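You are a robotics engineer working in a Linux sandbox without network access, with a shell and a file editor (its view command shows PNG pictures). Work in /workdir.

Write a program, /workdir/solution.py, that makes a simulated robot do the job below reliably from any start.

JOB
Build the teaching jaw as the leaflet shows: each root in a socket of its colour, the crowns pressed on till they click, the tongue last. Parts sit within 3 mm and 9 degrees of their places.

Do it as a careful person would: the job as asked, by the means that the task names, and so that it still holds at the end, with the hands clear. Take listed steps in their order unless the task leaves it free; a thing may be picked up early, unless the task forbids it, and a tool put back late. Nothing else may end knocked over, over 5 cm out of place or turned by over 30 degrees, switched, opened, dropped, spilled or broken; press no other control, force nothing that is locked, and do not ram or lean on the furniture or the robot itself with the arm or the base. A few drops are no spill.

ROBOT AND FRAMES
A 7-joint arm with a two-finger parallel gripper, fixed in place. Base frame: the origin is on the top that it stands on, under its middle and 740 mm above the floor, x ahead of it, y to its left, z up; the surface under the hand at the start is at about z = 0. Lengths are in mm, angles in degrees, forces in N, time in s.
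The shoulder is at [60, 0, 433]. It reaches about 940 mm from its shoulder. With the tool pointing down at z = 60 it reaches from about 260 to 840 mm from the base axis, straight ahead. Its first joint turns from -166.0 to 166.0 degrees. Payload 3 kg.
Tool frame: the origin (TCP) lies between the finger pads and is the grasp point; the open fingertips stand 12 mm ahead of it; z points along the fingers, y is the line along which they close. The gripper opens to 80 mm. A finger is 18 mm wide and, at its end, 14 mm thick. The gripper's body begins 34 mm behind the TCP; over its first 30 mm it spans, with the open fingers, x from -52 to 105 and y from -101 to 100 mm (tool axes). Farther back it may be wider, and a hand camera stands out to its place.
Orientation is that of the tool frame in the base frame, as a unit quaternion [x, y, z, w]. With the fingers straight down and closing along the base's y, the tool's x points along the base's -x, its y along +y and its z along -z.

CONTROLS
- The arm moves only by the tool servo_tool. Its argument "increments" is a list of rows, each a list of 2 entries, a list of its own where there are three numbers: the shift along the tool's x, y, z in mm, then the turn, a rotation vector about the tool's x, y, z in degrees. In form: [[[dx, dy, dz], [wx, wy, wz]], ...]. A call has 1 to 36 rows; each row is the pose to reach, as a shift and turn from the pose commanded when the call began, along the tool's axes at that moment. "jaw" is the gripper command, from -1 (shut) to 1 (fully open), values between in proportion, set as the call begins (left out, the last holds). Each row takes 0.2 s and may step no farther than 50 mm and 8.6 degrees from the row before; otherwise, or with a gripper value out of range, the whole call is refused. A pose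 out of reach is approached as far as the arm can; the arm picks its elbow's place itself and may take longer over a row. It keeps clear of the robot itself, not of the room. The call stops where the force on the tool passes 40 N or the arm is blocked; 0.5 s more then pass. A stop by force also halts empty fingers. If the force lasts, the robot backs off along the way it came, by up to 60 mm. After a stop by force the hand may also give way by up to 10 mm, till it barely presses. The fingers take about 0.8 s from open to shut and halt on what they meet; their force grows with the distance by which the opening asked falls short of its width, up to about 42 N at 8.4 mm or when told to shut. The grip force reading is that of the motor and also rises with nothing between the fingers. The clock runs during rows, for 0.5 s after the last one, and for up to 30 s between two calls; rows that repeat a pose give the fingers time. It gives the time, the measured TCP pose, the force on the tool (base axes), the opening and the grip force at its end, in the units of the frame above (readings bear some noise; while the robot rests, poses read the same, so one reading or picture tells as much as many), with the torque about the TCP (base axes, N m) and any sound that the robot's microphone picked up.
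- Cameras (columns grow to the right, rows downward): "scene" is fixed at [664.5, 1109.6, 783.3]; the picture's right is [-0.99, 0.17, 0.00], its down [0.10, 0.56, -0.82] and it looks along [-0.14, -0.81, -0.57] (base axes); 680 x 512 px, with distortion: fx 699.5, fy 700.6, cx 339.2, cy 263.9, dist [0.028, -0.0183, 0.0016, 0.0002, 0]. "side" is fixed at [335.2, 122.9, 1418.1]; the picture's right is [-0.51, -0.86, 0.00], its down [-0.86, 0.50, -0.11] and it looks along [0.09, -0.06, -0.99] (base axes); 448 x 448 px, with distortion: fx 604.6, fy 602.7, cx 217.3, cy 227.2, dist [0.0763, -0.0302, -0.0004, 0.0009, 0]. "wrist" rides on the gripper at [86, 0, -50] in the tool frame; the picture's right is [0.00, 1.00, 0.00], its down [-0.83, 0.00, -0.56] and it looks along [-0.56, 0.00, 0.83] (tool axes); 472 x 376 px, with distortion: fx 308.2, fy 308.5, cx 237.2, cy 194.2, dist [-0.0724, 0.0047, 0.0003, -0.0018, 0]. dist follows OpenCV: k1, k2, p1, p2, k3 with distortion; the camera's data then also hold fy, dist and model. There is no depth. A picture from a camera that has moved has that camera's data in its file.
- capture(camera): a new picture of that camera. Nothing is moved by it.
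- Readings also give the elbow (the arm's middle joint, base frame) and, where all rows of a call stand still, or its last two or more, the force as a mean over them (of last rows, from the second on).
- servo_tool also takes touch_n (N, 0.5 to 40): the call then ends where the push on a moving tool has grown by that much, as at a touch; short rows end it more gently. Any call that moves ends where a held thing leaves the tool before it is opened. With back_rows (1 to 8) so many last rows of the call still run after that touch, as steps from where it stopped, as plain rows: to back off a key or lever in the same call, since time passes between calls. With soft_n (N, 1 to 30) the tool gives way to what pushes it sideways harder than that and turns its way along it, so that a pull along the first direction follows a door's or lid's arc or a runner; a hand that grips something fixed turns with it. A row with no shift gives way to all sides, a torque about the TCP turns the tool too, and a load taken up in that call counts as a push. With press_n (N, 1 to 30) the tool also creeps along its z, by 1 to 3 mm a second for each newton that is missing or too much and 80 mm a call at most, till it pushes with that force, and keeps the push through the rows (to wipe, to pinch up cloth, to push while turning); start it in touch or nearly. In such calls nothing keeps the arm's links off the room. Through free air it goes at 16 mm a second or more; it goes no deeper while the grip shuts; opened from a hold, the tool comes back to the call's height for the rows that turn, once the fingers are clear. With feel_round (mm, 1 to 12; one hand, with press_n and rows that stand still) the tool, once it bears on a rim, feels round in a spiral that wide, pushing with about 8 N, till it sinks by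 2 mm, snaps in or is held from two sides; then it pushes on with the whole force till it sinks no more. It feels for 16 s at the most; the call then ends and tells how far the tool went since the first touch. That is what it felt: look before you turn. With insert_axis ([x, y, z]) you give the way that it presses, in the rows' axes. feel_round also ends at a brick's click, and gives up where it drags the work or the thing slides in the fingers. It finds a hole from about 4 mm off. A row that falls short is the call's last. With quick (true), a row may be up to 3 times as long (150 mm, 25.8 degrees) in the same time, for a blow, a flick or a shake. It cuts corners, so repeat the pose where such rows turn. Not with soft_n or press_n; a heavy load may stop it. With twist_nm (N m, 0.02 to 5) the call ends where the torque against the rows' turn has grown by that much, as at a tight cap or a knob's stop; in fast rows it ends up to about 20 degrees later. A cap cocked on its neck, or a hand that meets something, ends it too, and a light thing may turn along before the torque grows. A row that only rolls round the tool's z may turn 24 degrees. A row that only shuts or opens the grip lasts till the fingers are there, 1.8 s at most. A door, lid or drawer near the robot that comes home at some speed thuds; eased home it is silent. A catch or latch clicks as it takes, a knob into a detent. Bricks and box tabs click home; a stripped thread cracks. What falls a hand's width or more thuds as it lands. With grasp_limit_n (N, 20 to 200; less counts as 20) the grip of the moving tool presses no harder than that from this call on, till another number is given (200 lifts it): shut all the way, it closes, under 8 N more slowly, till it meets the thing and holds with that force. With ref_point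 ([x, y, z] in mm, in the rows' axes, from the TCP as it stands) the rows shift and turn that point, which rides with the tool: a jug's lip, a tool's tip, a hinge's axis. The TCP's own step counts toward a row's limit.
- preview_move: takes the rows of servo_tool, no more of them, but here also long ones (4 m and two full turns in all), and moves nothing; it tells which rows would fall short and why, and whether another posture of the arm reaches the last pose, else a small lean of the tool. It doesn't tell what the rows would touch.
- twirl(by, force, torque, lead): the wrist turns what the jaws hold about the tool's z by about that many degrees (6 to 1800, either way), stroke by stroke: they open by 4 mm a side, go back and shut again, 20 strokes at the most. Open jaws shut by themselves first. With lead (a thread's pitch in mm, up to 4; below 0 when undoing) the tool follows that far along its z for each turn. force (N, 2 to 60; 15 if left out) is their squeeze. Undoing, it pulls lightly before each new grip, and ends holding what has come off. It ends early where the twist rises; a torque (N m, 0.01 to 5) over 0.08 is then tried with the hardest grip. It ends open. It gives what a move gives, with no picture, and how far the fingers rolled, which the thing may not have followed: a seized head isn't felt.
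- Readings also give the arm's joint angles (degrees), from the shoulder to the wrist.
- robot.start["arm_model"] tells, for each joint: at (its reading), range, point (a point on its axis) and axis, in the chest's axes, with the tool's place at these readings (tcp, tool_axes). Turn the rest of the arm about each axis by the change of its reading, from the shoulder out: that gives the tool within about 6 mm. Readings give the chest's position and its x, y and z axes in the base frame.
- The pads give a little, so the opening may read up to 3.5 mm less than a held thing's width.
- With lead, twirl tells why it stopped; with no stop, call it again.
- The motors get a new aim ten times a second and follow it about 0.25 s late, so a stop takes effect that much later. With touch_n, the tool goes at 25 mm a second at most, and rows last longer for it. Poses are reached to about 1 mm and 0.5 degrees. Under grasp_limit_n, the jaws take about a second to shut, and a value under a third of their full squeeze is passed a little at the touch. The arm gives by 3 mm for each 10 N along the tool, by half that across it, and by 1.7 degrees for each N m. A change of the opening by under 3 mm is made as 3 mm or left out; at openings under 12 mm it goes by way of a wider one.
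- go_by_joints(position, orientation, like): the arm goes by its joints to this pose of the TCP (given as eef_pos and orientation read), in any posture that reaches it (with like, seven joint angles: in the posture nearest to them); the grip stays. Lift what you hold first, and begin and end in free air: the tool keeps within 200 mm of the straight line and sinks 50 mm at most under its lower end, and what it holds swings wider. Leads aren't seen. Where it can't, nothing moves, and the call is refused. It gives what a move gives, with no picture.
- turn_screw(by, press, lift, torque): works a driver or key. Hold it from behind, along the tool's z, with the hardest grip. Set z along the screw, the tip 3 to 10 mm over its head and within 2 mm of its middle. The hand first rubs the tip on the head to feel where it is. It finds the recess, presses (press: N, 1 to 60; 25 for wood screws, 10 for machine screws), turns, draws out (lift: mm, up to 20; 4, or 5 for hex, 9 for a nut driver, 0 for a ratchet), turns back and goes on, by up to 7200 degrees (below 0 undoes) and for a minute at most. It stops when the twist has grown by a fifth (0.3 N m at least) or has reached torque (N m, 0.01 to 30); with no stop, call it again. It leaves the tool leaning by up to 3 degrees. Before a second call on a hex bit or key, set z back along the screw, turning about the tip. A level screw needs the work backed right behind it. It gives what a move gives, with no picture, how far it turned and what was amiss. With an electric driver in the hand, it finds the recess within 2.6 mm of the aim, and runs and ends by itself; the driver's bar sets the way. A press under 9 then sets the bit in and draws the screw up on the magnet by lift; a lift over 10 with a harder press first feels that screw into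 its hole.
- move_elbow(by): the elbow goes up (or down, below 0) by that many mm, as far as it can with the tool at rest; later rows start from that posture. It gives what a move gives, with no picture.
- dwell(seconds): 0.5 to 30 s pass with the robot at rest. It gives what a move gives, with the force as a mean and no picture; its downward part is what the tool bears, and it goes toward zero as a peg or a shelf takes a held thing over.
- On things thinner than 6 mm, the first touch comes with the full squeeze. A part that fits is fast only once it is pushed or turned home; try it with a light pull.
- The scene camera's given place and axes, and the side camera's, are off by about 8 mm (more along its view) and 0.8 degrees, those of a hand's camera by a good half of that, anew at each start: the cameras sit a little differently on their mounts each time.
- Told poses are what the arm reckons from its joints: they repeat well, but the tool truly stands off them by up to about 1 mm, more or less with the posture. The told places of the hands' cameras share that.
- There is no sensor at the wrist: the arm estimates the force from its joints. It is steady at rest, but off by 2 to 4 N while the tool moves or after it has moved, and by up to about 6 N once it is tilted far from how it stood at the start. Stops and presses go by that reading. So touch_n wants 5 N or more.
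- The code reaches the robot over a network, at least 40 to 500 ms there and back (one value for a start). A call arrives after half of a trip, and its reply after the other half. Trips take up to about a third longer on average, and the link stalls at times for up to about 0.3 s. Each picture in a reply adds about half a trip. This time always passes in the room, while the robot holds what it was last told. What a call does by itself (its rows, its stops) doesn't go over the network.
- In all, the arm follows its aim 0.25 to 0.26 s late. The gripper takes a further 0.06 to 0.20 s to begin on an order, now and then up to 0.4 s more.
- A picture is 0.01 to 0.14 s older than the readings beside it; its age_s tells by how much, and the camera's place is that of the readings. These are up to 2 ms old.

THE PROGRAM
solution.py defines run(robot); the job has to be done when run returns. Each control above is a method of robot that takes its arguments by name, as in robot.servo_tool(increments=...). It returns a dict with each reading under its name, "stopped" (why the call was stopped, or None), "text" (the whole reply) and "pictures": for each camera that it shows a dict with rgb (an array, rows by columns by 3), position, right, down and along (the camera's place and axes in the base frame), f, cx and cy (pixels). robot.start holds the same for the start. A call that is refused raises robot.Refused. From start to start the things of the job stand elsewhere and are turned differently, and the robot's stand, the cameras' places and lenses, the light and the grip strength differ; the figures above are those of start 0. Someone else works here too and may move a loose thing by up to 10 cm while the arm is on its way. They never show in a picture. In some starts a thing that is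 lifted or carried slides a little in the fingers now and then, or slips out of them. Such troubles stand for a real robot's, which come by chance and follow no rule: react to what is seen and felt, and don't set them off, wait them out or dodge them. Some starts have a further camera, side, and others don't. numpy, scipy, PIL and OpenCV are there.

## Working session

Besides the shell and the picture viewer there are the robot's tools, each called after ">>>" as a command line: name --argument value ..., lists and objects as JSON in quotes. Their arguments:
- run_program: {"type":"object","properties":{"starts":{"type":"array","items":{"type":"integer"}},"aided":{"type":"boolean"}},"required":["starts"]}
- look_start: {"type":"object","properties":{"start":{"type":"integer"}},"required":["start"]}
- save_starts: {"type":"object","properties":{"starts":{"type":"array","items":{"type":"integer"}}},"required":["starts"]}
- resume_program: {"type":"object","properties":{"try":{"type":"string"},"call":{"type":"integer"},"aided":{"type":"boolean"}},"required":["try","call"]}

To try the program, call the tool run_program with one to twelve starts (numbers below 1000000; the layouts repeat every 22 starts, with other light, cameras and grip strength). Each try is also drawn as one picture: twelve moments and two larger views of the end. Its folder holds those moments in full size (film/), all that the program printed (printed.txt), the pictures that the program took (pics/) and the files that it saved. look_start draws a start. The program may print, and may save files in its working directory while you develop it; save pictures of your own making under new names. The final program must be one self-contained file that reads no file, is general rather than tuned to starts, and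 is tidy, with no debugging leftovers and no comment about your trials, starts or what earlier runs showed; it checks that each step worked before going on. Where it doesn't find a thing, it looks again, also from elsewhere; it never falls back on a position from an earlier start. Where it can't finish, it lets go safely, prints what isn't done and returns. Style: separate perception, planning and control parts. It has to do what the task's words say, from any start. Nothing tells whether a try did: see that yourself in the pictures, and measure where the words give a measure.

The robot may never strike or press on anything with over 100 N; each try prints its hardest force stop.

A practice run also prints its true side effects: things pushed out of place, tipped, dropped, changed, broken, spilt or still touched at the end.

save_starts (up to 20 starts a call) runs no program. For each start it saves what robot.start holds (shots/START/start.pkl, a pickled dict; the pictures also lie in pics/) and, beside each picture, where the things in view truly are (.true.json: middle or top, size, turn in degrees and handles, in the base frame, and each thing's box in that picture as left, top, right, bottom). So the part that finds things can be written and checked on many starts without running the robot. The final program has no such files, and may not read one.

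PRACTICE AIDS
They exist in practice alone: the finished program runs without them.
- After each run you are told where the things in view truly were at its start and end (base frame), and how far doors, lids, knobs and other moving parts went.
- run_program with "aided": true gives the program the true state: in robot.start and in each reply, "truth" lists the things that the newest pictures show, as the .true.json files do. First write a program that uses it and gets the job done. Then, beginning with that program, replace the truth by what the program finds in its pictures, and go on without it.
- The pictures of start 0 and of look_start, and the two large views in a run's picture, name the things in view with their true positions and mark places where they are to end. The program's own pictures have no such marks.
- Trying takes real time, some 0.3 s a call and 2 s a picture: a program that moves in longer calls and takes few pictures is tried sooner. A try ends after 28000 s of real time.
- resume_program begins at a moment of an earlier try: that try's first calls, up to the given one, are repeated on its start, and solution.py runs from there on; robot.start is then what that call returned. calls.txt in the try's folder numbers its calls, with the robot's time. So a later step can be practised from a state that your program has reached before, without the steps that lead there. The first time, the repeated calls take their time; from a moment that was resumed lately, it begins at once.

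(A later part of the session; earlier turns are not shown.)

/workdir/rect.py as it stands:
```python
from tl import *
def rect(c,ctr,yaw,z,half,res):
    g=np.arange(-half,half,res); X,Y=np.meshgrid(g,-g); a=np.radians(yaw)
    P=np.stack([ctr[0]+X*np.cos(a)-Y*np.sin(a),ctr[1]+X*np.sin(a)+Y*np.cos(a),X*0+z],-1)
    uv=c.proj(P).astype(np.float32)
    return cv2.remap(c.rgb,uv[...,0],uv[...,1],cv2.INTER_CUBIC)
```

```bash
cd /workdir; cat tl.py; cat xlib.py; cat core0.py; cat fitshape.py; ls runs; cat solution.py | tail -70
```

```text
import json,pickle,numpy as np
def truth(s):
    T={}
    for c in ['scene','wrist','side']:
        try: L=json.load(open(f'shots/{s}/pics/000_{c}.true.json'))['things']
        except FileNotFoundError: continue
        for t in L:
            T.setdefault((t['name'],tuple(t['centre'])),t)
    return list(T.values())
def start(s): return pickle.load(open(f'shots/{s}/start.pkl','rb'))
import cv2
from scipy.spatial.transform import Rotation as Rot
class Cam:
    def __init__(s,p):
        s.p=np.array(p['position'],float); R=np.array([p['right'],p['down'],p['along']],float)
        u,_,vt=np.linalg.svd(R); s.R=u@vt
        s.K=np.array([[p['f'],0,p['cx']],[0,p.get('fy',p['f']),p['cy']],[0,0,1.]]); s.d=np.array(p.get('dist',[0]*5),float)
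        s.rgb=p.get('rgb')
    def proj(s,P):
        P=np.asarray(P,float); q=(P-s.p)@s.R.T
        x=q[...,0]/q[...,2]; y=q[...,1]/q[...,2]; r=x*x+y*y; k1,k2,p1,p2,k3=s.d
        g=1+r*(k1+r*(k2+r*k3))
        return np.stack([s.K[0,0]*(x*g+2*p1*x*y+p2*(r+2*x*x))+s.K[0,2], s.K[1,1]*(y*g+p1*(r+2*y*y)+2*p2*x*y)+s.K[1,2]],-1)
    def ray(s,uv):
        uv=np.asarray(uv,float); n=cv2.undistortPointsIter(uv.reshape(-1,1,2),s.K,s.d,None,None,(3,20,1e-9)).reshape(uv.shape)
        d=np.concatenate([n,np.ones(n.shape[:-1]+(1,))],-1)@s.R
        return d/np.linalg.norm(d,axis=-1,keepdims=True)
    def hit(s,uv,z=0):
        d=s.ray(uv); return s.p+d*((z-s.p[2])/d[...,2:3])
def tri(cams,uvs):
    A=np.zeros((3,3));b=np.zeros(3)
    for c,uv in zip(cams,uvs):
        d=c.ray(uv);M=np.eye(3)-np.outer(d,d);A+=M;b+=M@c.p
    return np.linalg.solve(A,b)
import numpy as np, cv2, pickle, os, time
from scipy.spatial.transform import Rotation as Rot
CAM_P=np.array([86.,0,-50]); 
def down(yaw):
    """tool down, camera looks toward heading yaw"""
    return Rot.from_euler('z',yaw,degrees=True).as_matrix()@np.diag([-1.,1,-1])
def tilt(yaw,lean):
    return down(yaw)@Rot.from_euler('y',-lean,degrees=True).as_matrix()
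def azim(p): return np.degrees(np.arctan2(p[1],p[0]-60))
def split(p,R):
    z=R[:,2]; ax=np.cross([0,0,-1.],z); s=np.linalg.norm(ax)
    sw=ax/s*np.arctan2(s,-z[2]) if s>1e-9 else np.zeros(3)
    R0=Rot.from_rotvec(-sw).as_matrix()@R
    h=np.degrees(np.arctan2(-R0[1,0],-R0[0,0])); az=azim(p)
    return az+(h-az+135)%360-135, sw
class A:
    def __init__(s,robot):
        s.r=robot; s.take(robot.start); s.shots=[]; s.quiet=False
    def take(s,o):
        s.o=o; s.p=np.array(o['eef_pos'],float); s.R=Rot.from_quat(o['orientation']).as_matrix(); return o
    def rows(s,p,R,step=45,astep=8):
        h0,s0=split(s.p,s.R); h1,s1=split(p,R); p=np.array(p,float)
        n=int(max(1,np.ceil(np.linalg.norm(p-s.p)/step),np.ceil((abs(h1-h0)+np.degrees(np.linalg.norm(s1-s0)))/astep)))
        return [(s.p+(p-s.p)*t,Rot.from_rotvec(s0+(s1-s0)*t).as_matrix()@down(h0+(h1-h0)*t)) for t in np.arange(1,n+1)/n]
    def inc(s,P): return [[(s.R.T@(p-s.p)).tolist(),Rot.from_matrix(s.R.T@R).as_rotvec(degrees=True).tolist()] for p,R in P]
    def move(s,p,R=None,step=45,hold=1,**k):
        R=s.R if R is None else R
        for _ in range(4):
            P=s.rows(p,R,step); P=P+[P[-1]]*hold
            m=20 if len(P)>22+hold and step>20 else 36
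            o=s.take(s.r.servo_tool(increments=s.inc(P[:m]),**k))
            if o['stopped'] or len(P)<=m: break
        if not s.quiet or o['stopped']: print('move',np.round(p,1),'->',o['eef_pos'],'aerr',round(np.degrees(Rot.from_matrix(s.R.T@R).magnitude()),2),o['stopped'],'F',o['ft_force'],'gap',o['finger_gap'],'J',o['joint angles'],'t',o['clock'])
        return o
    def shot(s,name,cam='wrist'):
        o=s.r.capture(camera=cam); p=o['pictures'][cam]
        s.shots.append(dict(name=name,pic=p,pos=s.p.copy(),R=s.R.copy(),truth=o.get('truth'),gap=s.o['finger_gap'],J=s.o['joint angles'])); return p
    def look(s,target,yaw,pitch,dist,name,**k):
        """camera looks at target with heading yaw, pitch degrees off the vertical"""
        R=tilt(yaw,pitch-34.18); al=R@np.array([-0.5618,0,0.8273])
        p=np.array(target)-al*dist-R@CAM_P
        s.move(p,R,hold=3,**k); return s.shot(name)
    def save(s):
        pickle.dump(s.shots,open('shots.pkl','wb'))

def run(robot):
    a=A(robot)
    try: main(a)
    finally: a.save()
import numpy as np, cv2
from scipy.spatial.transform import Rotation as Rot
from scipy.ndimage import gaussian_filter1d
def loft(rings,power=2,taper=0,x=0,m=32):
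    t=(np.arange(m)+.5)*2*np.pi/m
    rings=np.array(rings,float)
    out=[]
    for r in rings:
        z,a,b=r[:3]; y=r[3] if len(r)>3 else 0; n=r[4] if len(r)>4 else power
        u=np.sign(np.cos(t))*abs(np.cos(t))**(2/n); v=np.sign(np.sin(t))*abs(np.sin(t))**(2/n)
        out.append(np.c_[x+u*(a-taper*v*b),y+v*b,np.full(m,z)])
    return np.vstack(out)
def features(rgb):
    g=np.log(cv2.GaussianBlur(rgb.astype(np.float32),(0,0),.5)+25)
    return np.dstack([g.mean(2),2*(g[...,0]-g[...,1]),2*(g[...,2]-g[...,1])]).astype(np.float32)
def outline(pieces,mats,cam,camz,step=2.5):
    """pieces: world vertices; returns (piece,i,j,t,normal)"""
    uv=[cam.proj(V) for V in pieces]; H=[]
    for q in uv:
        h=cv2.convexHull(q.astype(np.float32),returnPoints=False)[:,0]
        e=np.roll(q[h],-1,0)-q[h]; L=np.hypot(*e.T)+1e-9; n=np.c_[e[:,1],-e[:,0]]/L[:,None]
        H.append((h,e,L,n,(n*q[h]).sum(1)))
    out=[]
    for k,(h,e,L,n,_) in enumerate(H):
        c=np.cumsum(L); s=np.arange(step/2,c[-1],step); i=np.searchsorted(c,s); t=1-(c[i]-s)/L[i]
        p=uv[k][h[i]]+e[i]*t[:,None]; ok=np.ones(len(p),bool)
        for j,(_,_,_,nj,dj) in enumerate(H):
            if j!=k and (mats[j]==mats[k] or camz[j]<camz[k]):
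                d=((p+n[i]*.7)@nj.T-dj).max(1); ok&=d>(0.3 if mats[j]==mats[k] else 1.2)
        out.append((h[i][ok],np.roll(h,-1)[i][ok],t[ok],n[i][ok],p[ok]))
    return out
def search(F,p,n,sig):
    r=max(3,2.5*sig)+2; t=np.arange(-r,r+.01,.5); q=(p[:,None]+t[None,:,None]*n[:,None]).astype(np.float32)
    f=cv2.remap(F,q[...,0],q[...,1],cv2.INTER_LINEAR,borderMode=cv2.BORDER_REPLICATE)
    g=np.linalg.norm(gaussian_filter1d(f,1.3,axis=1,order=1,mode='nearest'),axis=2)*2
    s=g/(g+.1); w=s*s*np.exp(-t*t/(2*(1.5*sig)**2))
    pk=np.zeros_like(w,bool); pk[:,1:-1]=(g[:,1:-1]>=g[:,:-2])&(g[:,1:-1]>g[:,2:])
    k=np.clip((w*pk).argmax(1),1,len(t)-2); i=np.arange(len(k))
    a,b,c=g[i,k-1],g[i,k],g[i,k+1]; d=t[k]+.5*np.clip((a-c)/(2*(a-2*b+c)-1e-9),-.5,.5)
    return d,s[i,k]*pk[i,k]
from core0 import *
from tl import Cam,pickle
from fitjaw import corr
from scipy.optimize import least_squares
import sys,json
he=pickle.load(open('jawfit.pkl','rb'))['he']
S=pickle.load(open('runs/006_start0/shots.pkl','rb'))+pickle.load(open('runs/007_start0/shots.pkl','rb'))
def root(P,top=23): 
    a,b=P['root'][:2]; i0,i1,zl=P['lead']; t=P.get('taper',[0])[0]
    return loft([(0,a-i0,b-i0),(zl*.35,a-i1,b-i1),(zl,a,b),(top,a,b)],14,t)
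def cusps(P,n):
    x,y,z0,z1,a,b=P['cusp']
    return [loft([(z0,a,b,sy*y*.9),((z0+z1*3)/4,a*.52,b*.52,sy*y),(z1,a*.18,b*.18,sy*y+(0))],2,0,sx*x,12)+[0,0,sy*P.get('cuspd',[0])[0]] for sx in ((-1,1) if n==4 else (0,)) for sy in (-1,1)]
def tooth(P,n):
    Z=P['_z']; y=P.get('y',np.zeros(len(Z))); pw=P['n'] if len(P['n'])>1 else [P['n'][0]]*len(Z)
    Z=np.array(Z,float); Z[0]=P['neck'][0]; Z[-1]=P['top'][0]
    cr=loft(list(zip(Z,P['a'],P['b'],y,pw)),2,P.get('ct',[0])[0])
    return [root(P,Z[0]),cr]+(cusps(P,n) if n else []),['root','iv']+['iv']*n
def stump(P,imp=False):
    z0,z1,a,b,n=P['collar']; pa,pb,pz,ch=P['peg']
    col=loft([(z0,a,b),(z1,a,b)],n); peg=loft([(z1,pa,pb),(pz-ch*1.5,pa,pb),(pz,pa-ch,pb-ch)],14)
    if imp:
        r,r0,zb=P['screw']; a,b=P['root']
        return [loft([(0,r0,r0),(2,r,r),(zb,r,r)],2,m=16),loft([(zb,a,b),(z0,a,b)],14),col,peg],['m']*4
    return [root(P,z0),col,peg],['root','iv','iv']
def crown(P,n,two):
    Z=np.array(P['_z'],float); Z[-1]=P['top'][0]; r=list(zip(Z,P['a'],P['b']))
    if two: return [loft(r,P['n'][0]),loft(r[-1:],P['n'][0])+[0,0,.01]]+cusps(P,n),['side','top']+['top']*n
    return [loft(r,P['n'][0])]+cusps(P,n),['top']*(n+1)
def tongue(P):
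    t=(np.arange(40)+.5)*2*np.pi/40; V=[]
    for z,a,b,y in zip(P['_z'],P['a'],P['b'],P['y']):
        V.append(loft([(z,a,b,y)],P['n'][0],P['ct'][0]*a/b,m=40))
    V=np.vstack(V); V[:,2]*=P['top'][0]/P['_z'][-1]*(1+P['slope'][0]*V[:,1]/45)
    return [V],['t']
L=[2.3,1.1,6.5]
M=dict(
incisor=(lambda P:tooth(P,0),dict(root=[5,6.8],lead=L,taper=[.13],neck=[25],top=[50],_z=[25,27.5,30,34,39,44,48,50],a=[5.6,6.4,7.2,7.8,8.3,8.6,8.6,8],b=[7.2,8,8.5,8.2,6.3,3.8,1.7,.6],y=[0,0,0,0,-.6,-1.3,-2,-2.3],n=[2.6]*8,ct=[0.]),[('incisor',(314,-40,0,94)),('incisor2',(249,-204,0,-38)),('incisor3',(360,-338,0,36))]),
canine=(lambda P:tooth(P,0),dict(root=[6.5,8.5],lead=L,taper=[.13],neck=[25],top=[53],_z=[25,27.5,30,35,40,44,48,51,53],a=[7,8.2,9.2,9.9,10,9,6.3,3.2,1],b=[8.7,9.7,10.4,10.5,9,7,4.6,2.5,1],y=[0,0,0,0,-.4,-.8,-1.2,-1.5,-1.7],n=[2.3]*9,ct=[0.]),[('canine',(476,341,0,-19))]),
premolar=(lambda P:tooth(P,2),dict(root=[7,9],lead=L,neck=[25],top=[45],_z=[25,27.5,31,36,41,45],a=[7.8,9.2,10.2,10.5,10.2,9.2],b=[9.8,11,11.8,12,11.7,10.6],n=[2.5],cusp=[0,6,44.5,49,6,4.5],cuspd=[0.]),[('premolar',(279,224,0,128)),('premolar2',(663.5,96,0,-106))]),
molar=(lambda P:tooth(P,4),dict(root=[11.8,10],lead=L,neck=[25],top=[43],_z=[25,27.5,30,35,40,43],a=[12.6,14.4,15.6,16,15.4,14.4],b=[11.4,13.3,14.6,15,14.4,13.4],n=[3.2],cusp=[8,7.5,42.5,47,6,5.5],cuspd=[0.]),[('molar',(588,139,4,43))]),
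wisdom=(lambda P:tooth(P,4),dict(root=[10,8.3],lead=L,neck=[25],top=[41],_z=[25,27.5,30,34,38,41],a=[11,12.7,13.7,14,13.6,12.6],b=[10,11.7,12.7,13,12.6,11.6],n=[3.2],cusp=[7,6.5,40.5,45,5.2,4.8],cuspd=[0.]),[('wisdom',(308,270,0,-69))]),
pstump=(stump,dict(root=[6.8,8.6],lead=L,collar=[25,27,9,10.5,2.6],peg=[5.5,7,39,1.2]),[('pstump',(234,135,0,180))]),
mstump=(stump,dict(root=[11.8,10],lead=L,collar=[25,27,14,13,3.4],peg=[10,8.5,39,1.2]),[('mstump',(555,426,0,6))]),
implant=(lambda P:stump(P,True),dict(root=[8.6,7],screw=[6.6,5.2,13],collar=[25,27,14,13,3.2],peg=[8,6,39,1.2]),[('implant',(590,306,0,26))]),
gold=(lambda P:crown(P,4,1),dict(top=[15],_z=[0,3,7,11,15],a=[14,15.3,15.9,15.8,15.2],b=[13,14.3,14.9,14.8,14.2],n=[3.1],cusp=[7.8,7.5,15.5,19.5,6.5,6]),[('gold',(417.2,397.1,0,None))]),
white=(lambda P:crown(P,4,0),dict(top=[15],_z=[0,3,7,11,15],a=[14,15.3,15.9,15.8,15.2],b=[13,14.3,14.9,14.8,14.2],n=[3.1],cusp=[7.8,7.5,15.5,19.5,6.5,6]),[('white',(671.6,309.5,0,None))]),
steel=(lambda P:crown(P,2,1),dict(top=[16],_z=[0,3,8,13,16],a=[9,10,10.5,10.3,9.6],b=[10.5,11.5,12,11.8,11],n=[2.5],cusp=[0,7,16,20,6.5,5]),[('steel',(760.4,361,0,None))]),
tongue=(tongue,dict(top=[24],_z=[0,3,8,13,18,22,24],a=[19,22,23.5,22.5,19,13,7],b=[41,44,45,44,40,32,22],y=[0.]*7,n=[2.6],ct=[0.],slope=[0.]),[('tongue',(152,-163,0,None))]),
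)
def place(V,q): return V@Rot.from_euler('z',q[3],degrees=True).as_matrix().T+q[:3]
def fit(name,views,poses,P,sigs,shape):
    build=M[name][0]; P0=M[name][1]; keys=[k for k in P if k[0]!='_'] if shape else []
    pv=np.zeros((len(views),3)); poses=np.array(poses,float)
    for sig in sigs:
        pcs,mats=build(P); obs=[]
        for (c,F,k),v in zip(views,pv):
            W=[place(V,poses[k])-v for V in pcs]; cz=[abs(V[:,2].mean()-c.p[2]) for V in W]
            ob=[]
            for i,j,t,n,p in outline(W,mats,c,cz):
                if len(p)==0: ob.append(None); continue
                d,w=search(F,p,n,sig); w=w*(p[:,1]<272)*(p[:,1]>3)*(p[:,0]<468); ob.append((i,j,t,n,p+n*d[:,None],w))
            obs.append(ob)
        def un(x):
            Q=dict(P); o=0
            for k in keys: Q[k]=x[o:o+len(P[k])]; o+=len(P[k])
            ps=poses.copy(); ps[:,[0,1,3]]=x[o:o+3*len(poses)].reshape(-1,3); o+=3*len(poses)
            return Q,ps,(x[o:].reshape(-1,3) if shape else pv)
        def res(x,full=True):
            Q,ps,vv=un(x); pcs,_=build(Q); r=[]; Ws=[[place(V,q) for V in pcs] for q in ps]
            for (c,F,k),ob,v in zip(views,obs,vv):
                X=[];N=[];U=[];Wt=[]
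                for V,o in zip(Ws[k],ob):
                    if o is None: continue
                    i,j,t,n,u,w=o; X.append(V[i]*(1-t[:,None])+V[j]*t[:,None]); N.append(n);U.append(u);Wt.append(w)
                r.append(((c.proj(np.vstack(X)-v)-np.vstack(U))*np.vstack(N)).sum(1)*np.concatenate(Wt))
            if shape and full:
                for k in keys:
                    d=Q[k]-np.array(P0[k]); r.append(d*(3 if k in('ct','slope','taper') else .25))
                    if k in 'aby' and len(d)>3 or k=='n' and len(d)>3: r.append(np.diff(d,2)*1.0)
                r.append(vv.ravel()*2)
            return np.concatenate(r)
        x0=np.concatenate([np.array(P[k],float) for k in keys]+[poses[:,[0,1,3]].ravel()]+([pv.ravel()] if shape else []))
        o=least_squares(res,x0,loss='soft_l1' if shape else 'cauchy',f_scale=sig*.3,max_nfev=4)
        P,poses,pv=un(o.x)
    sc=np.mean(np.concatenate([q[5] for ob in obs for q in ob if q is not None])*np.exp(-(res(o.x,False)/.5)**2/2))
    return P,poses,pv,sc
def draw(name,views,P,poses,pv):
    pcs,mats=M[name][0](P); ims=[]
    for (c,F,k),v in zip(views,pv):
        W=[place(V,poses[k])-v for V in pcs]; cz=[abs(V[:,2].mean()-c.p[2]) for V in W]
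        uv=c.proj(np.vstack(W)); m=(uv.max(0)+uv.min(0))/2; h=np.ptp(uv,axis=0).max()/2+6; z=120/h
        im=cv2.warpAffine(c.rgb[:,:,::-1],np.array([[z,0,120-m[0]*z],[0,z,120-m[1]*z]]),(240,240),flags=cv2.INTER_CUBIC)
        im=(255*(im/255)**.7).astype(np.uint8)
        for o in outline(W,mats,c,cz):
            for p in o[4]: cv2.circle(im,tuple(np.round((p-m)*z+120).astype(int)),0,(0,0,255),-1)
        ims.append(im[::-1,::-1])
    return ims
if __name__=='__main__':
  for name in sys.argv[1:]:
    build,P,inst=M[name]; views=[]; poses=[]
    for k,(nm,q) in enumerate(inst):
        vs=[]
        for s in S:
            if s['name']==nm: c=corr(Cam(s['pic']),he); vs.append((c,features(c.rgb),0))
        best=max((fit(name,vs,[(*q[:3],y)],P,[6,4,3,2,1.5,1],False) for y in ([q[3],q[3]+180] if q[3] is not None else range(0,180,30))),key=lambda r:r[3])
        print(name,nm,best[1].round(1),round(best[3],3))
        views+=[(c,F,k) for c,F,_ in vs]; poses.append(best[1][0])
    P,poses,pv,sc=fit(name,views,poses,P,[3,2.5,2,2,1.5,1.2,1,1],True)
    P={k:np.round(v,2).tolist() for k,v in P.items()}
    print(name,round(sc,3),poses.round(1).tolist(),P,'pv',pv.std().round(2),flush=True)
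    json.dump(dict(P=P,poses=poses.tolist()),open(f'shape_{name}.json','w'))
    ims=draw(name,views,P,poses,pv); ims=ims[:4]+ims[-4:]; ims+=[ims[0]*0]*(8-len(ims)); cv2.imwrite(f'v/sh_{name}.png',np.hstack(ims))
003_start0
004_start0
005_start0
006_start0
007_start0
008_start0
        s.r=robot; s.take(robot.start); s.shots=[]; s.quiet=False
    def take(s,o):
        s.o=o; s.p=np.array(o['eef_pos'],float); s.R=Rot.from_quat(o['orientation']).as_matrix(); return o
    def rows(s,p,R,step=45,astep=8):
        h0,s0=split(s.p,s.R); h1,s1=split(p,R); p=np.array(p,float)
        n=int(max(1,np.ceil(np.linalg.norm(p-s.p)/step),np.ceil((abs(h1-h0)+np.degrees(np.linalg.norm(s1-s0)))/astep)))
        return [(s.p+(p-s.p)*t,Rot.from_rotvec(s0+(s1-s0)*t).as_matrix()@down(h0+(h1-h0)*t)) for t in np.arange(1,n+1)/n]
    def inc(s,P): return [[(s.R.T@(p-s.p)).tolist(),Rot.from_matrix(s.R.T@R).as_rotvec(degrees=True).tolist()] for p,R in P]
    def move(s,p,R=None,step=45,hold=1,**k):
        R=s.R if R is None else R
        for _ in range(4):
            P=s.rows(p,R,step); P=P+[P[-1]]*hold
            m=20 if len(P)>22+hold and step>20 else 36
            o=s.take(s.r.servo_tool(increments=s.inc(P[:m]),**k))
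            if o['stopped'] or len(P)<=m: break
        if not s.quiet or o['stopped']: print('move',np.round(p,1),'->',o['eef_pos'],'aerr',round(np.degrees(Rot.from_matrix(s.R.T@R).magnitude()),2),o['stopped'],'F',o['ft_force'],'gap',o['finger_gap'],'J',o['joint angles'],'t',o['clock'])
        return o
    def shot(s,name,cam='wrist'):
        o=s.r.capture(camera=cam); p=o['pictures'][cam]
        s.shots.append(dict(name=name,pic=p,pos=s.p.copy(),R=s.R.copy(),truth=o.get('truth'),gap=s.o['finger_gap'],J=s.o['joint angles'])); return p
    def look(s,target,yaw,pitch,dist,name,**k):
        """camera looks at target with heading yaw, pitch degrees off the vertical"""
        R=tilt(yaw,pitch-34.18); al=R@np.array([-0.5618,0,0.8273])
        p=np.array(target)-al*dist-R@CAM_P
        s.move(p,R,hold=3,**k); return s.shot(name)
    def save(s):
        pickle.dump(s.shots,open('shots.pkl','wb'))

def run(robot):
    a=A(robot)
    try: main(a)
    finally: a.save()
JP=np.array([425.77,57.65]); JY=-134.56
SK=[(-92.4,54.6,-80.2),(-86.2,23.2,-77.7),(-78,-9.7,-73.2),(-68.8,-36.5,-66.8),(-58.5,-57.3,-59),(-44.8,-75.05,-43.6),(-27.8,-86.3,-24.1),(-9.5,-91.25,-7.55)]
SK+=[(-x,y,-t) for x,y,t in SK[::-1]]
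def sock(i):
    x,y,t=SK[i]; return JP+Rot.from_euler('z',JY,degrees=True).apply([x,y,0])[:2],JY+t
def show(a,tag):
    o=a.o; print(tag,o['eef_pos'],'F',o['ft_force'],'T',o['ft_torque'],'gap',o['finger_gap'],o['grasp_force'],o['stopped'],{k:v for k,v in o.items() if k not in ('stopped','text','clock','eef_pos','orientation','ft_force','ft_torque','finger_gap','grasp_force','joint angles','elbow',"joints allow a turn about the tool's z of",'chest position','chest axes','truth','pictures')},'t',o['clock'])
def exact(a,p,R,**k):
    a.move(p,R,hold=2,**k); e=[np.round(a.p-p,1).tolist()]
    for i in range(3):
        if np.linalg.norm(a.p-p)<.3: break
        a.move(p,R,hold=1); e.append(np.round(a.p-p,1).tolist())
    print('  exact',e,round(np.degrees(Rot.from_matrix(a.R.T@R).magnitude()),2))
def grip(a,w,**k): a.take(a.r.servo_tool(increments=[[[0,0,0],[0,0,0]]]*4,jaw=w/40-1,**k)); show(a,'grip')
def tr(a,name,xy):
    L=[t for t in a.o['truth'] if t['name']=='model '+name]
    if L: print('  truth',min(L,key=lambda t:np.hypot(*(np.array(t['centre'][:2])-xy))))
def pick(a,xy,h,z,w,name):
    a.move([*a.p[:2],140]); a.move([*xy,140],down(h),jaw=(w+16)/40-1); exact(a,[*xy,z],down(h)); a.shot(name+'_pre')
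    grip(a,0); a.shot(name+'_grip'); a.move([*xy,120],hold=2); show(a,'lift'); a.shot(name+'_hand')
def put(a,xy,h,z,w,name,drop=24,touch=8):
    a.move([*xy,130],down(h)); exact(a,[*xy,z+drop+4],down(h)); a.shot(name+'_over')
    a.move([*xy,z-4],down(h),step=4,touch_n=touch); show(a,'in (want %.1f)'%z); a.shot(name+'_in')
    if touch>8:
        a.take(a.r.servo_tool(increments=[[[0,0,0],[0,0,0]]]*8,press_n=28)); show(a,'press')
    grip(a,w+8); a.move([*a.p[:2],110],step=15,hold=2); a.shot(name+'_done'); tr(a,name,xy); print('  want',np.round(xy,1),h)
def main(a):
    a.quiet=True
    p,y=sock(8); pick(a,(313.8,-40.2),93.8,37.5,17,'incisor'); put(a,p,y+360,37.5+18.2,17,'incisor') if False else put(a,p,y,37.5+18.2,17,'incisor')
    p,y=sock(5); pick(a,(476.1,341),-19.8+180,37.5,21,'canine'); put(a,p,y+180,37.5+18.2,21,'canine')
    p,y=sock(3); pick(a,(279.3,223.3),127.8,38,24,'premolar'); put(a,p,y,38+18.2,24,'premolar')
    p,y=sock(2); pick(a,(555.3,425.8),5.3,40.5,18,'molar stump'); put(a,p,y,40.5+18.2,18,'molar stump')
    pick(a,(417.4,397.4),0,14.5,30,'gold'); put(a,p,y,14.5+45.2,30,'gold',14,20)
    p,y=sock(14); pick(a,(589.8,306.2),26.3,40.5,13,'implant'); put(a,p,y+180,40.5+18.2,13,'implant')
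    pick(a,(671.8,309.7),73.8,14.5,30,'white'); put(a,p,y+180,14.5+45.2,30,'white',14,20)
    p,y=sock(12); pick(a,(235.1,134.2),0,40.5,14,'premolar stump'); put(a,p,y,40.5+18.2,14,'premolar stump')
    pick(a,(760.5,361),127.4-180,14.5,24,'steel'); put(a,p,y,14.5+45.2,24,'steel',14,20)
    a.move([420,60,200],down(0),jaw=1); a.shot('end')
```

View /workdir/start0/pics/000_scene.png

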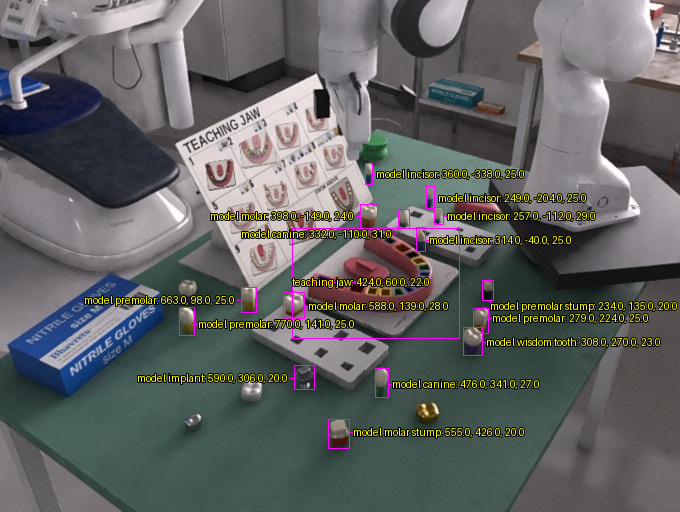

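```bash
cd /workdir; for n in incisor canine premolar wisdom molar pstump mstump implant gold white steel tongue; do echo $n; cat shape_$n.json; echo; done; cat fitjaw.py; cat runs/008_start0/printed.txt | cut -c1-260 | tail -70
```

```text
incisor
{"P": {"root": [4.69, 6.11], "lead": [1.89, 0.86, 7.7], "taper": [0.14], "neck": [24.84], "top": [49.68], "_z": [25.0, 27.5, 30.0, 34.0, 39.0, 44.0, 48.0, 50.0], "a": [5.91, 6.63, 7.19, 7.72, 8.28, 8.54, 8.32, 7.62], "b": [7.43, 8.46, 8.57, 8.43, 6.77, 4.27, 1.91, 0.9], "y": [0.0, 0.04, -0.0, 0.11, -0.56, -1.34, -1.93, -1.77], "n": [2.39, 2.37, 2.33, 2.47, 2.6, 2.67, 2.54, 2.47], "ct": [-0.01]}, "poses": [[313.8481725255931, -40.18484547212748, 0.0, 93.77700319720111], [249.98376640050765, -202.69858239490273, 0.0, -35.67311052601978], [361.0632289408642, -337.8056491849244, 0.0, 36.354990140790555]]}
canine
{"P": {"root": [5.93, 7.75], "lead": [2.48, 1.07, 7.37], "taper": [0.13], "neck": [24.58], "top": [52.43], "_z": [25.0, 27.5, 30.0, 35.0, 40.0, 44.0, 48.0, 51.0, 53.0], "a": [7.31, 8.0, 8.61, 9.66, 10.12, 9.3, 6.63, 3.08, 0.49], "b": [9.32, 10.25, 10.54, 10.32, 8.88, 6.89, 4.48, 2.49, 1.04], "y": [0.03, 0.04, 0.06, 0.13, -0.27, -0.8, -1.29, -1.64, -1.87], "n": [2.41, 2.49, 2.4, 2.42, 2.47, 2.56, 2.51, 2.49, 2.47], "ct": [-0.0]}, "poses": [[476.14711652295443, 341.0415021432888, 0.0, -19.81060270856087]]}
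premolar
{"P": {"root": [7.06, 8.45], "lead": [2.53, 1.59, 6.84], "neck": [24.41], "top": [44.09], "_z": [25.0, 27.5, 31.0, 36.0, 41.0, 45.0], "a": [9.15, 9.96, 10.4, 10.59, 10.43, 9.62], "b": [10.54, 11.41, 11.89, 12.08, 11.85, 11.79], "n": [2.43], "cusp": [-0.0, 7.23, 44.35, 48.02, 7.94, 5.4], "cuspd": [0.03]}, "poses": [[279.2879287892229, 223.2922467659082, 0.0, 127.79519508576712], [663.8075907203234, 97.31494656258494, 0.0, 73.70344961697768]]}
wisdom
{"P": {"root": [9.56, 8.05], "lead": [3.17, 1.45, 6.98], "neck": [24.51], "top": [40.04], "_z": [25.0, 27.5, 30.0, 34.0, 38.0, 41.0], "a": [12.24, 13.39, 13.83, 13.92, 13.71, 13.38], "b": [11.4, 12.46, 12.89, 13.01, 12.77, 12.44], "n": [3.04], "cusp": [6.54, 6.41, 41.14, 44.19, 6.11, 5.87], "cuspd": [0.01]}, "poses": [[308.47761316439255, 269.9319462733625, 0.0, 110.7605371286313]]}
molar
{"P": {"root": [11.58, 9.75], "lead": [-11.96, -8.88, 12.86], "neck": [24.99], "top": [43.36], "_z": [25.0, 27.5, 30.0, 35.0, 40.0, 43.0], "a": [12.31, 14.74, 15.34, 15.75, 15.51, 15.03], "b": [11.45, 13.82, 14.37, 14.75, 14.53, 14.13], "n": [3.1], "cusp": [7.53, 6.91, 44.3, 47.79, 6.82, 6.92], "cuspd": [-0.08]}, "poses": [[587.6394741652995, 139.0703526607537, 4.0, 223.27338129591303]]}
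pstump
{"P": {"root": [6.59, 8.11], "lead": [2.69, 0.69, 10.46], "collar": [25.38, 27.04, 9.19, 10.51, 2.43], "peg": [5.64, 6.88, 39.09, 1.3]}, "poses": [[235.11740849541397, 134.18528598251604, 0.0, 180.15133363219454]]}
mstump
{"P": {"root": [11.41, 9.8], "lead": [3.45, 1.46, 7.07], "collar": [24.55, 26.88, 13.78, 12.93, 2.98], "peg": [9.9, 8.95, 37.9, 1.03]}, "poses": [[555.3146004540054, 425.8026932171291, 0.0, 185.31340376849835]]}
implant
{"P": {"root": [8.4, 6.36], "screw": [6.69, 5.24, 16.94], "collar": [26.86, 27.03, 13.84, 12.86, 2.96], "peg": [7.73, 6.25, 38.16, 0.92]}, "poses": [[589.798447398864, 306.18149138286543, 0.0, 26.315442234644294]]}
gold
{"P": {"top": [14.41], "_z": [0, 3, 7, 11, 15], "a": [13.53, 14.79, 15.19, 15.31, 15.16], "b": [12.65, 13.81, 14.25, 14.13, 14.18], "n": [2.95], "cusp": [7.4, 6.94, 14.99, 18.12, 7.02, 7.04]}, "poses": [[417.37303020839454, 397.42225796453664, 0.0, -0.12651616561851817]]}
white
{"P": {"top": [14.08], "_z": [0, 3, 7, 11, 15], "a": [14.16, 15.34, 15.85, 15.55, 15.23], "b": [13.2, 14.4, 14.77, 14.55, 14.27], "n": [3.08], "cusp": [7.03, 6.97, 15.08, 18.23, 7.5, 7.26]}, "poses": [[671.8046887448382, 309.7422217831652, 0.0, 73.83120539047921]]}
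steel
{"P": {"top": [15.76], "_z": [0, 3, 8, 13, 16], "a": [9.09, 6.58, 9.44, 9.72, 9.85], "b": [10.52, 6.0, 11.82, 10.5, 11.12], "n": [2.5], "cusp": [0.0, 6.57, 16.59, 20.01, 7.27, 5.66]}, "poses": [[760.4867982953929, 361.0031677155187, 0.0, 127.40436176816539]]}
tongue
{"P": {"top": [26.85], "_z": [0, 3, 8, 13, 18, 22, 24], "a": [18.88, 22.29, 24.41, 22.49, 18.45, 12.38, 6.48], "b": [42.83, 46.83, 48.24, 48.08, 42.98, 33.61, 22.09], "y": [-1.26, -0.02, 1.36, 0.84, 0.62, 0.32, 0.09], "n": [2.29], "ct": [0.01], "slope": [0.11]}, "poses": [[155.23709206972887, -166.3070287732943, 0.0, 57.42100540668646]]}
from rect import *
from scipy.optimize import least_squares
from scipy.ndimage import gaussian_filter1d
import copy
S=[s for s in pickle.load(open('runs/006_start0/shots.pkl','rb')) if s['name']=='jaw']+pickle.load(open('runs/003_start0/shots.pkl','rb'))[-2:]
cams=[Cam(s['pic']) for s in S]
def corr(c,d):
    c=copy.copy(c); c.p=c.p+d[:3]@c.R; c.R=Rot.from_rotvec(d[3:6],degrees=True).as_matrix().T@c.R; return c
half=[(9.6,-90.3,5,15.5,19,6),(27.3,-85.5,24,15.5,19,6),(44,-74.5,42,19,21,8),(57,-56.5,60,21,22.5,2),(67,-36.5,68,21,22.5,2),(76,-10,76,29,26,0),(84,22,79,29,26,0),(90.5,53,81,26,22,0)]
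SK=np.array([(-x,y,-a,w,d,t) for x,y,a,w,d,t in half[::-1]]+half,float); SK[14,3:5]=23,19.5
def outline(SK,n=7):
    P=[];N=[]
    for x,y,a,w,d,t in SK:
        tt=np.tan(np.radians(t))*d/2
        C=np.array([(-w/2-tt,-d/2),(w/2+tt,-d/2),(w/2-tt,d/2),(-w/2+tt,d/2)])
        R=Rot.from_euler('z',a,degrees=True).as_matrix()[:2,:2]
        for i in range(4):
            e=C[(i+1)%4]-C[i]; L=np.hypot(*e); e=e/L
            s=np.linspace(3.6,L-3.6,n)
            P.append((C[i]+s[:,None]*e)@R.T+(x,y)); N.append(np.tile(np.array([e[1],-e[0]])@R.T,(n,1)))
    return np.vstack(P),np.vstack(N)
def world(P,N,pose,zs,c):
    R=Rot.from_euler('z',pose[2],degrees=True).as_matrix()[:2,:2]
    P=P@R.T+pose[:2]; N=N@R.T
    near=((c.p[:2]-P)*N).sum(1)>0
    return np.c_[P,np.where(near,zs[0],zs[1])],np.c_[N,N[:,0]*0]
def measure(c,P,N,rng):
    t=np.arange(-rng,rng+.01,.15); Q=P[:,None]+t[None,:,None]*N[:,None]
    uv=c.proj(Q).astype(np.float32)
    im=cv2.remap(c.rgb.astype(np.float32),uv[...,0],uv[...,1],cv2.INTER_LINEAR)+8
    ch=im/im.sum(-1,keepdims=True)
    pink=np.array([0.47,0.25,0.28])
    D=np.linalg.norm(ch-pink,axis=-1)
    g=-gaussian_filter1d(D,3,axis=1,order=1,mode='nearest')
    k=g.argmax(1); i=np.arange(len(k))
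    ok=(k>1)&(k<len(t)-2)&(g[i,k]>0.002)&(uv[i,k,1]<270)&(uv[i,k,1]>2)&(uv[i,k,0]>2)&(uv[i,k,0]<469)
    return uv[i,k].astype(float),ok
if __name__=='__main__':
  he=np.zeros(6); pose=np.array([424-3.3*.69,60-3.3*.72,-134.]); zs=np.array([42.,43])
  pv=np.zeros((len(cams),3))
  for it in range(9):
    P,N=outline(SK); M=[]
    for c0,v in zip(cams,pv):
        c=corr(c0,he); c.p=c.p+v; M.append(measure(c,*world(P,N,pose,zs,c),[5,4,3,2.4,2,1.6,1.5,1.5,1.5][it]))
    free=it>=4
    def un(x): return x[:6],x[6:9],x[9:11],(x[11:11+96].reshape(16,6) if free else SK),(x[107:].reshape(-1,3) if free else pv)
    def res(x):
        h,p,z,sk,v=un(x); P,N=outline(sk); r=[]
        for c0,(uv,ok),vv in zip(cams,M,v):
            c=corr(c0,h); c.p=c.p+vv; W,Nw=world(P,N,p,z,c)
            a=c.proj(W); e=c.proj(W+np.cross(Nw,[0,0,1]))-a; n=np.c_[e[:,1],-e[:,0]]; n/=np.linalg.norm(n,axis=1,keepdims=True)
            r.append((((uv-a)*n).sum(1))[ok])
        r.append((z-[42,43])*(0.05 if free else 10))
        if free: r+= [v.ravel()*3,[(sk[:,0].mean())*100,(sk[:,1].mean()-SK[:,1].mean())*100,(sk[:8,1].mean()-sk[8:,1].mean())*100]]
        return np.concatenate(r)
    x0=np.r_[he,pose,zs]
    if free: x0=np.r_[x0,SK.ravel(),pv.ravel()]
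    o=least_squares(res,x0,loss='soft_l1',f_scale=.4,max_nfev=15)
    he,pose,zs,SK,pv=un(o.x)
    print(it,len(o.fun),np.median(abs(o.fun)).round(3),he.round(2),pose.round(2),zs.round(2))
  np.set_printoptions(suppress=True); print(SK.round(2)); print(pv.round(2))
  pickle.dump(dict(he=he,pose=pose,zs=zs,SK=SK,pv=pv),open('jawfit.pkl','wb'))
  ims=[]
  for c0,v in zip(cams,pv):
    c=corr(c0,he); c.p=c.p+v; ims.append(rect(c,pose[:2],pose[2],zs[1],115,1/6))
  im=np.median(ims,0)[:,:,::-1]; cv2.imwrite('v/a.png',(255*(im/255.)**0.7).astype(np.uint8)[200:])
  exact [[1.4, 0.4, 0.3], [-0.6, -0.6, 0.3], [0.3, 0.3, 0.2], [0.3, 0.2, 0.1]] 0.38
grip [476.3, 341.2, 37.6] F [0.9, 0.7, -2.0] T [0.02, -0.03, 0.09] gap 19.6 41.9 None {'mean force': [1.01, 0.86, -2.04]} t 43.3
lift [476.0, 341.1, 119.3] F [0.6, 0.1, -2.2] T [0.1, 0.16, -0.14] gap 19.6 42.4 None {'mean force': [0.7, -0.02, -2.08]} t 45.2
  exact [[0.1, -0.1, 0.2]] 0.26
move [403.7 142.2  51.7] -> [404.0, 142.5, 65.4] aerr 0.41 stopped in row 8: the force on the tool changed by as much as was asked; the commanded pose now lies on the row's line, as far along as the tool got F [0.6, 3.5, -0.9] gap 19.6 J [23.5, 31.2, 3.8, 153.
in (want 55.7) [404.0, 142.5, 65.4] F [0.6, 3.5, -0.9] T [0.03, 0.0, -0.04] gap 19.6 42.0 stopped in row 8: the force on the tool changed by as much as was asked; the commanded pose now lies on the row's line, as far along as the tool got {'stopped in row 8': 
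grip [404.1, 142.1, 65.3] F [0.9, 2.0, -2.1] T [-0.07, 0.12, -0.05] gap 29.4 0.1 None {'mean force': [0.72, 2.15, -1.92]} t 57.2
  truth {'name': 'model canine', 'centre': [403.0, 143.0, 45.0], 'size': [20.0, 21.0, 53.0], 'yaw': -178.0, 'tilt': 0, 'foot_top_z': [18.0, 71.0]}
  want [403.7 142.2] 1.8400000000000034
  exact [[-0.7, -0.4, 0.1], [0.2, 0.6, 0.2], [0.0, -0.6, 0.1], [0.0, 0.5, 0.4]] 0.27
grip [279.3, 223.7, 38.4] F [-0.7, -0.9, -1.7] T [0.11, -0.1, -0.1] gap 23.0 42.3 None {'mean force': [-0.66, -0.91, -1.56]} t 72.5
lift [280.0, 223.2, 119.8] F [0.2, 0.0, -2.7] T [0.04, 0.14, 0.05] gap 23.0 42.1 None {'mean force': [0.87, -0.26, -2.35]} t 74.5
  exact [[-0.0, -0.5, -0.1], [0.2, 0.5, 0.1], [0.2, 0.4, 0.0], [-0.0, -0.7, 0.0]] 0.35
move [448.  132.3  52.2] -> [448.1, 133.3, 56.8] aerr 0.26 stopped in row 10: the force on the tool changed by as much as was asked; the commanded pose now lies on the row's line, as far along as the tool got F [1.2, 0.3, 1.5] gap 23.0 J [7.1, 34.9, 3.2, 143.5
in (want 56.2) [448.1, 133.3, 56.8] F [1.2, 0.3, 1.5] T [-0.04, 0.13, 0.1] gap 23.0 41.7 stopped in row 10: the force on the tool changed by as much as was asked; the commanded pose now lies on the row's line, as far along as the tool got {'stopped in row 10':
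grip [448.3, 133.1, 56.1] F [1.5, -0.1, 0.7] T [0.09, 0.23, 0.0] gap 31.9 0.1 None {'mean force': [1.45, -0.18, 0.91]} t 87.5
  truth {'name': 'model premolar', 'centre': [448.0, 133.0, 43.0], 'size': [21.0, 24.0, 49.0], 'yaw': 158.0, 'tilt': 0, 'foot_top_z': [18.0, 67.0]}
  want [448.  132.3] -201.36
  exact [[0.2, -1.2, -0.3], [-0.4, 0.3, 0.0], [0.6, 0.2, 0.1], [0.1, 0.0, 0.3]] 0.47
grip [555.2, 425.7, 40.4] F [-0.8, -0.4, -2.5] T [0.19, 0.12, 0.04] gap 17.1 41.8 None {'mean force': [-0.75, -0.44, -2.5]} t 103.7
lift [555.4, 426.7, 120.6] F [0.2, -0.1, -3.9] T [0.19, 0.13, -0.16] gap 17.1 41.9 None {'mean force': [0.18, 0.0, -3.49]} t 105.8
  exact [[-0.3, 0.2, -0.2], [-0.3, 0.2, -0.2], [-0.3, 0.2, -0.2], [0.7, 0.1, 0.6]] 0.41
move [473.6 120.   54.7] -> [472.5, 121.3, 58.8] aerr 0.27 stopped in row 10: the force on the tool changed by as much as was asked; the commanded pose now lies on the row's line, as far along as the tool got F [-0.8, -0.5, 0.3] gap 17.1 J [1.4, 35.7, 6.6, 140
in (want 58.7) [472.5, 121.3, 58.8] F [-0.8, -0.5, 0.3] T [0.24, 0.13, 0.24] gap 17.1 41.8 stopped in row 10: the force on the tool changed by as much as was asked; the commanded pose now lies on the row's line, as far along as the tool got {'stopped in row 10
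grip [472.5, 121.3, 58.8] F [-0.6, -0.8, -0.4] T [0.23, 0.09, 0.24] gap 26.0 0.1 None {'mean force': [-0.55, -0.83, -0.3]} t 121.4
  truth {'name': 'model molar stump', 'centre': [474.0, 121.0, 38.0], 'size': [28.0, 26.0, 39.0], 'yaw': 152.0, 'tilt': 0, 'foot_top_z': [18.0, 57.0]}
  want [473.6 120. ] -207.76
  exact [[0.0, -0.3, 0.8], [-0.1, 0.3, -0.9], [-0.1, 0.2, 0.3], [-0.1, 0.2, 0.1]] 0.38
grip [417.4, 397.6, 14.7] F [4.2, -1.9, -0.5] T [0.19, 0.54, 0.05] gap 28.8 42.0 None {'mean force': [4.18, -1.9, -0.56]} t 137.5
lift [417.4, 396.7, 119.8] F [1.4, 0.0, -2.9] T [0.1, 0.22, 0.05] gap 28.8 42.1 None {'mean force': [1.11, 0.18, -2.61]} t 139.7
  exact [[0.4, 0.1, -0.5], [0.3, 0.2, 0.8], [0.2, 0.2, -0.4], [-0.3, 0.3, 0.0]] 0.42
move [473.6 120.   55.7] -> [473.8, 120.3, 69.2] aerr 0.01 stopped in row 5: the force on the tool changed by as much as was asked; the commanded pose now lies on the row's line, as far along as the tool got F [-1.5, 1.7, -1.2] gap 28.8 J [-3.7, 34.3, 10.8, 14
in (want 59.7) [473.8, 120.3, 69.2] F [-1.5, 1.7, -1.2] T [0.05, -0.16, -0.02] gap 28.8 41.6 stopped in row 5: the force on the tool changed by as much as was asked; the commanded pose now lies on the row's line, as far along as the tool got {'stopped in row 5
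press [473.4, 120.8, 57.5] F [-7.4, 1.2, 26.1] T [-0.11, -0.05, -0.08] gap 28.6 41.7 None {'mean force': [-5.68, 1.58, 18.52], 'heard': 'snap'} t 155.3
grip [473.3, 120.9, 57.7] F [-0.5, 1.6, -1.3] T [-0.04, 0.03, 0.06] gap 38.6 0.1 None {'mean force': [-0.51, 1.47, -1.12]} t 158.0
  want [473.6 120. ] -207.76
  exact [[0.3, 0.2, 0.2], [0.3, 0.2, 0.3], [-0.8, 0.3, 0.2], [0.1, 0.1, -0.4]] 0.17
grip [590.1, 306.4, 39.7] F [1.3, -0.6, -1.2] T [0.03, 0.28, -0.04] gap 12.0 41.8 None {'mean force': [1.13, -0.52, -1.32]} t 173.7
lift [589.8, 305.5, 120.3] F [0.2, 0.5, -2.4] T [0.03, 0.04, 0.0] gap 12.0 41.8 None {'mean force': [-0.11, 0.53, -2.62]} t 175.8
  exact [[0.5, 0.9, 0.2], [0.8, -0.4, 0.3], [-0.3, -0.4, 0.1], [-0.2, 0.8, -0.1]] 0.47
move [381.8 -20.   54.7] -> [381.3, -19.8, 79.0] aerr 0.47 stopped in row 4: the force on the tool changed by as much as was asked; the commanded pose now lies on the row's line, as far along as the tool got F [0.5, -2.7, -1.9] gap 12.0 J [1.3, 28.7, -16.4, 15
in (want 58.7) [381.3, -19.8, 79.0] F [0.5, -2.7, -1.9] T [0.35, -0.02, -0.21] gap 12.0 41.9 stopped in row 4: the force on the tool changed by as much as was asked; the commanded pose now lies on the row's line, as far along as the tool got {'stopped in row 4
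grip [381.5, -19.8, 79.2] F [0.2, -2.0, -1.8] T [0.36, 0.11, -0.13] gap 21.0 0.0 None {'mean force': [0.25, -2.19, -1.87]} t 188.8
  truth {'name': 'model implant', 'centre': [382.0, -20.0, 38.0], 'size': [28.0, 26.0, 39.0], 'yaw': 123.0, 'tilt': 0, 'foot_top_z': [18.0, 57.0]}
  want [381.8 -20. ] 123.14
  exact [[0.1, -0.7, 0.0], [0.3, 0.4, -0.1], [0.4, 0.3, 0.1], [-0.7, -0.5, 0.2]] 0.45
grip [671.0, 309.1, 14.5] F [-2.1, 0.1, -0.9] T [0.14, -0.17, 0.03] gap 28.8 42.3 None {'mean force': [-2.15, 0.03, -0.8]} t 203.1
lift [671.8, 309.7, 119.9] F [2.9, 1.1, -1.8] T [0.07, 0.32, 0.11] gap 28.8 41.9 None {'mean force': [2.52, 1.09, -1.83]} t 205.3
  exact [[0.1, -0.1, 0.6], [0.2, 0.1, -0.4], [0.1, 0.1, -0.4], [0.3, 0.0, 0.6]] 0.16
move [381.8 -20.   55.7] -> [381.2, -20.5, 60.8] aerr 0.42 stopped in row 7: the force on the tool changed by as much as was asked; the commanded pose now lies on the row's line, as far along as the tool got F [1.8, -0.4, 0.0] gap 28.8 J [8.1, 34.7, -22.7, 153
in (want 59.7) [381.2, -20.5, 60.8] F [1.8, -0.4, 0.0] T [0.22, 0.21, -0.18] gap 28.8 41.9 stopped in row 7: the force on the tool changed by as much as was asked; the commanded pose now lies on the row's line, as far along as the tool got {'heard': 'snap', 's
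press [381.6, -20.6, 60.4] F [-2.2, -3.2, 29.4] T [0.22, 0.45, -0.19] gap 28.8 41.7 None {'mean force': [-1.49, -2.67, 25.29]} t 219.2
grip [381.5, -20.5, 60.6] F [0.5, -0.2, -2.3] T [0.16, 0.0, -0.11] gap 37.8 0.1 None {'mean force': [0.5, -0.31, -1.9]} t 221.7
  want [381.8 -20. ] 123.14
  exact [[0.2, 0.0, 15.4], [0.2, 0.1, 15.3], [0.2, 0.1, 15.3], [0.2, 0.1, 15.3]] 0.16
grip [235.3, 134.3, 55.7] F [0.2, -0.5, -2.2] T [0.12, -0.04, 0.11] gap 0.0 32.6 None {'mean force': [0.54, -0.61, -2.18]} t 237.3
lift [235.0, 133.6, 109.5] F [2.9, -1.4, -1.8] T [0.17, 0.3, -0.24] gap 0.0 32.0 None {'out of reach, approached as far as the arm can': "row 2 (row 2: the arm would meet the robot's body; short by 11.0 mm and 0.0 degrees)"} t 238.9
  exact [[-82.9, 71.6, 28.4], [-83.0, 71.6, 28.4], [-82.9, 71.6, 28.4], [-82.9, 71.6, 28.4]] 48.42
in (want 58.7) [268.6, 104.7, 114.3] F [-0.4, 0.9, -1.7] T [-0.01, 0.29, -0.05] gap 0.0 32.5 None {'out of reach, approached as far as the arm can': "row 2 (row 2: the arm would meet the robot's body; short by 7.0 mm and 3.0 degrees)"} t 246.4
grip [268.6, 104.8, 114.2] F [-0.4, 0.9, -1.9] T [-0.01, 0.29, -0.05] gap 22.1 0.1 None {'mean force': [-0.38, 0.77, -1.86]} t 248.7
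  truth {'name': 'model premolar stump', 'centre': [234.0, 135.0, 20.0], 'size': [18.0, 21.0, 39.0], 'yaw': -180.0, 'tilt': 0, 'foot_top_z': [0.0, 39.0]}
  want [351.5  34.2] -67.76
  exact [[-0.8, -1.3, 42.7], [-2.7, -2.0, 32.0], [-3.3, -1.8, 28.1], [-3.1, -3.9, 25.7]] 0.56
grip [757.1, 357.4, 39.6] F [1.4, 1.1, -1.9] T [-0.05, 0.25, -0.04] gap 0.0 32.5 None {'mean force': [1.55, 1.18, -1.79]} t 264.5
lift [759.6, 361.6, 120.5] F [0.4, 1.8, -2.8] T [-0.13, 0.16, -0.13] gap 0.0 32.3 None {'mean force': [0.6, 1.82, -2.61]} t 266.7
  exact [[0.2, -0.8, -0.2], [0.3, 0.4, -0.1], [-0.7, 0.2, 0.3], [0.5, -0.1, 0.4]] 0.43
in (want 59.7) [351.2, 34.1, 55.1] F [2.0, 0.4, -1.0] T [-0.04, 0.25, -0.01] gap 0.0 32.3 None {} t 278.6
press [351.2, 34.2, 55.0] F [-3.1, -1.3, 30.5] T [-0.21, 0.4, -0.01] gap 0.0 32.5 None {'mean force': [-2.48, -0.91, 25.86]} t 281.4
grip [351.1, 34.1, 55.1] F [1.0, -1.0, -1.7] T [0.1, 0.26, -0.04] gap 31.9 0.0 None {'mean force': [0.82, -0.93, -1.23]} t 284.0
  want [351.5  34.2] -67.76
```

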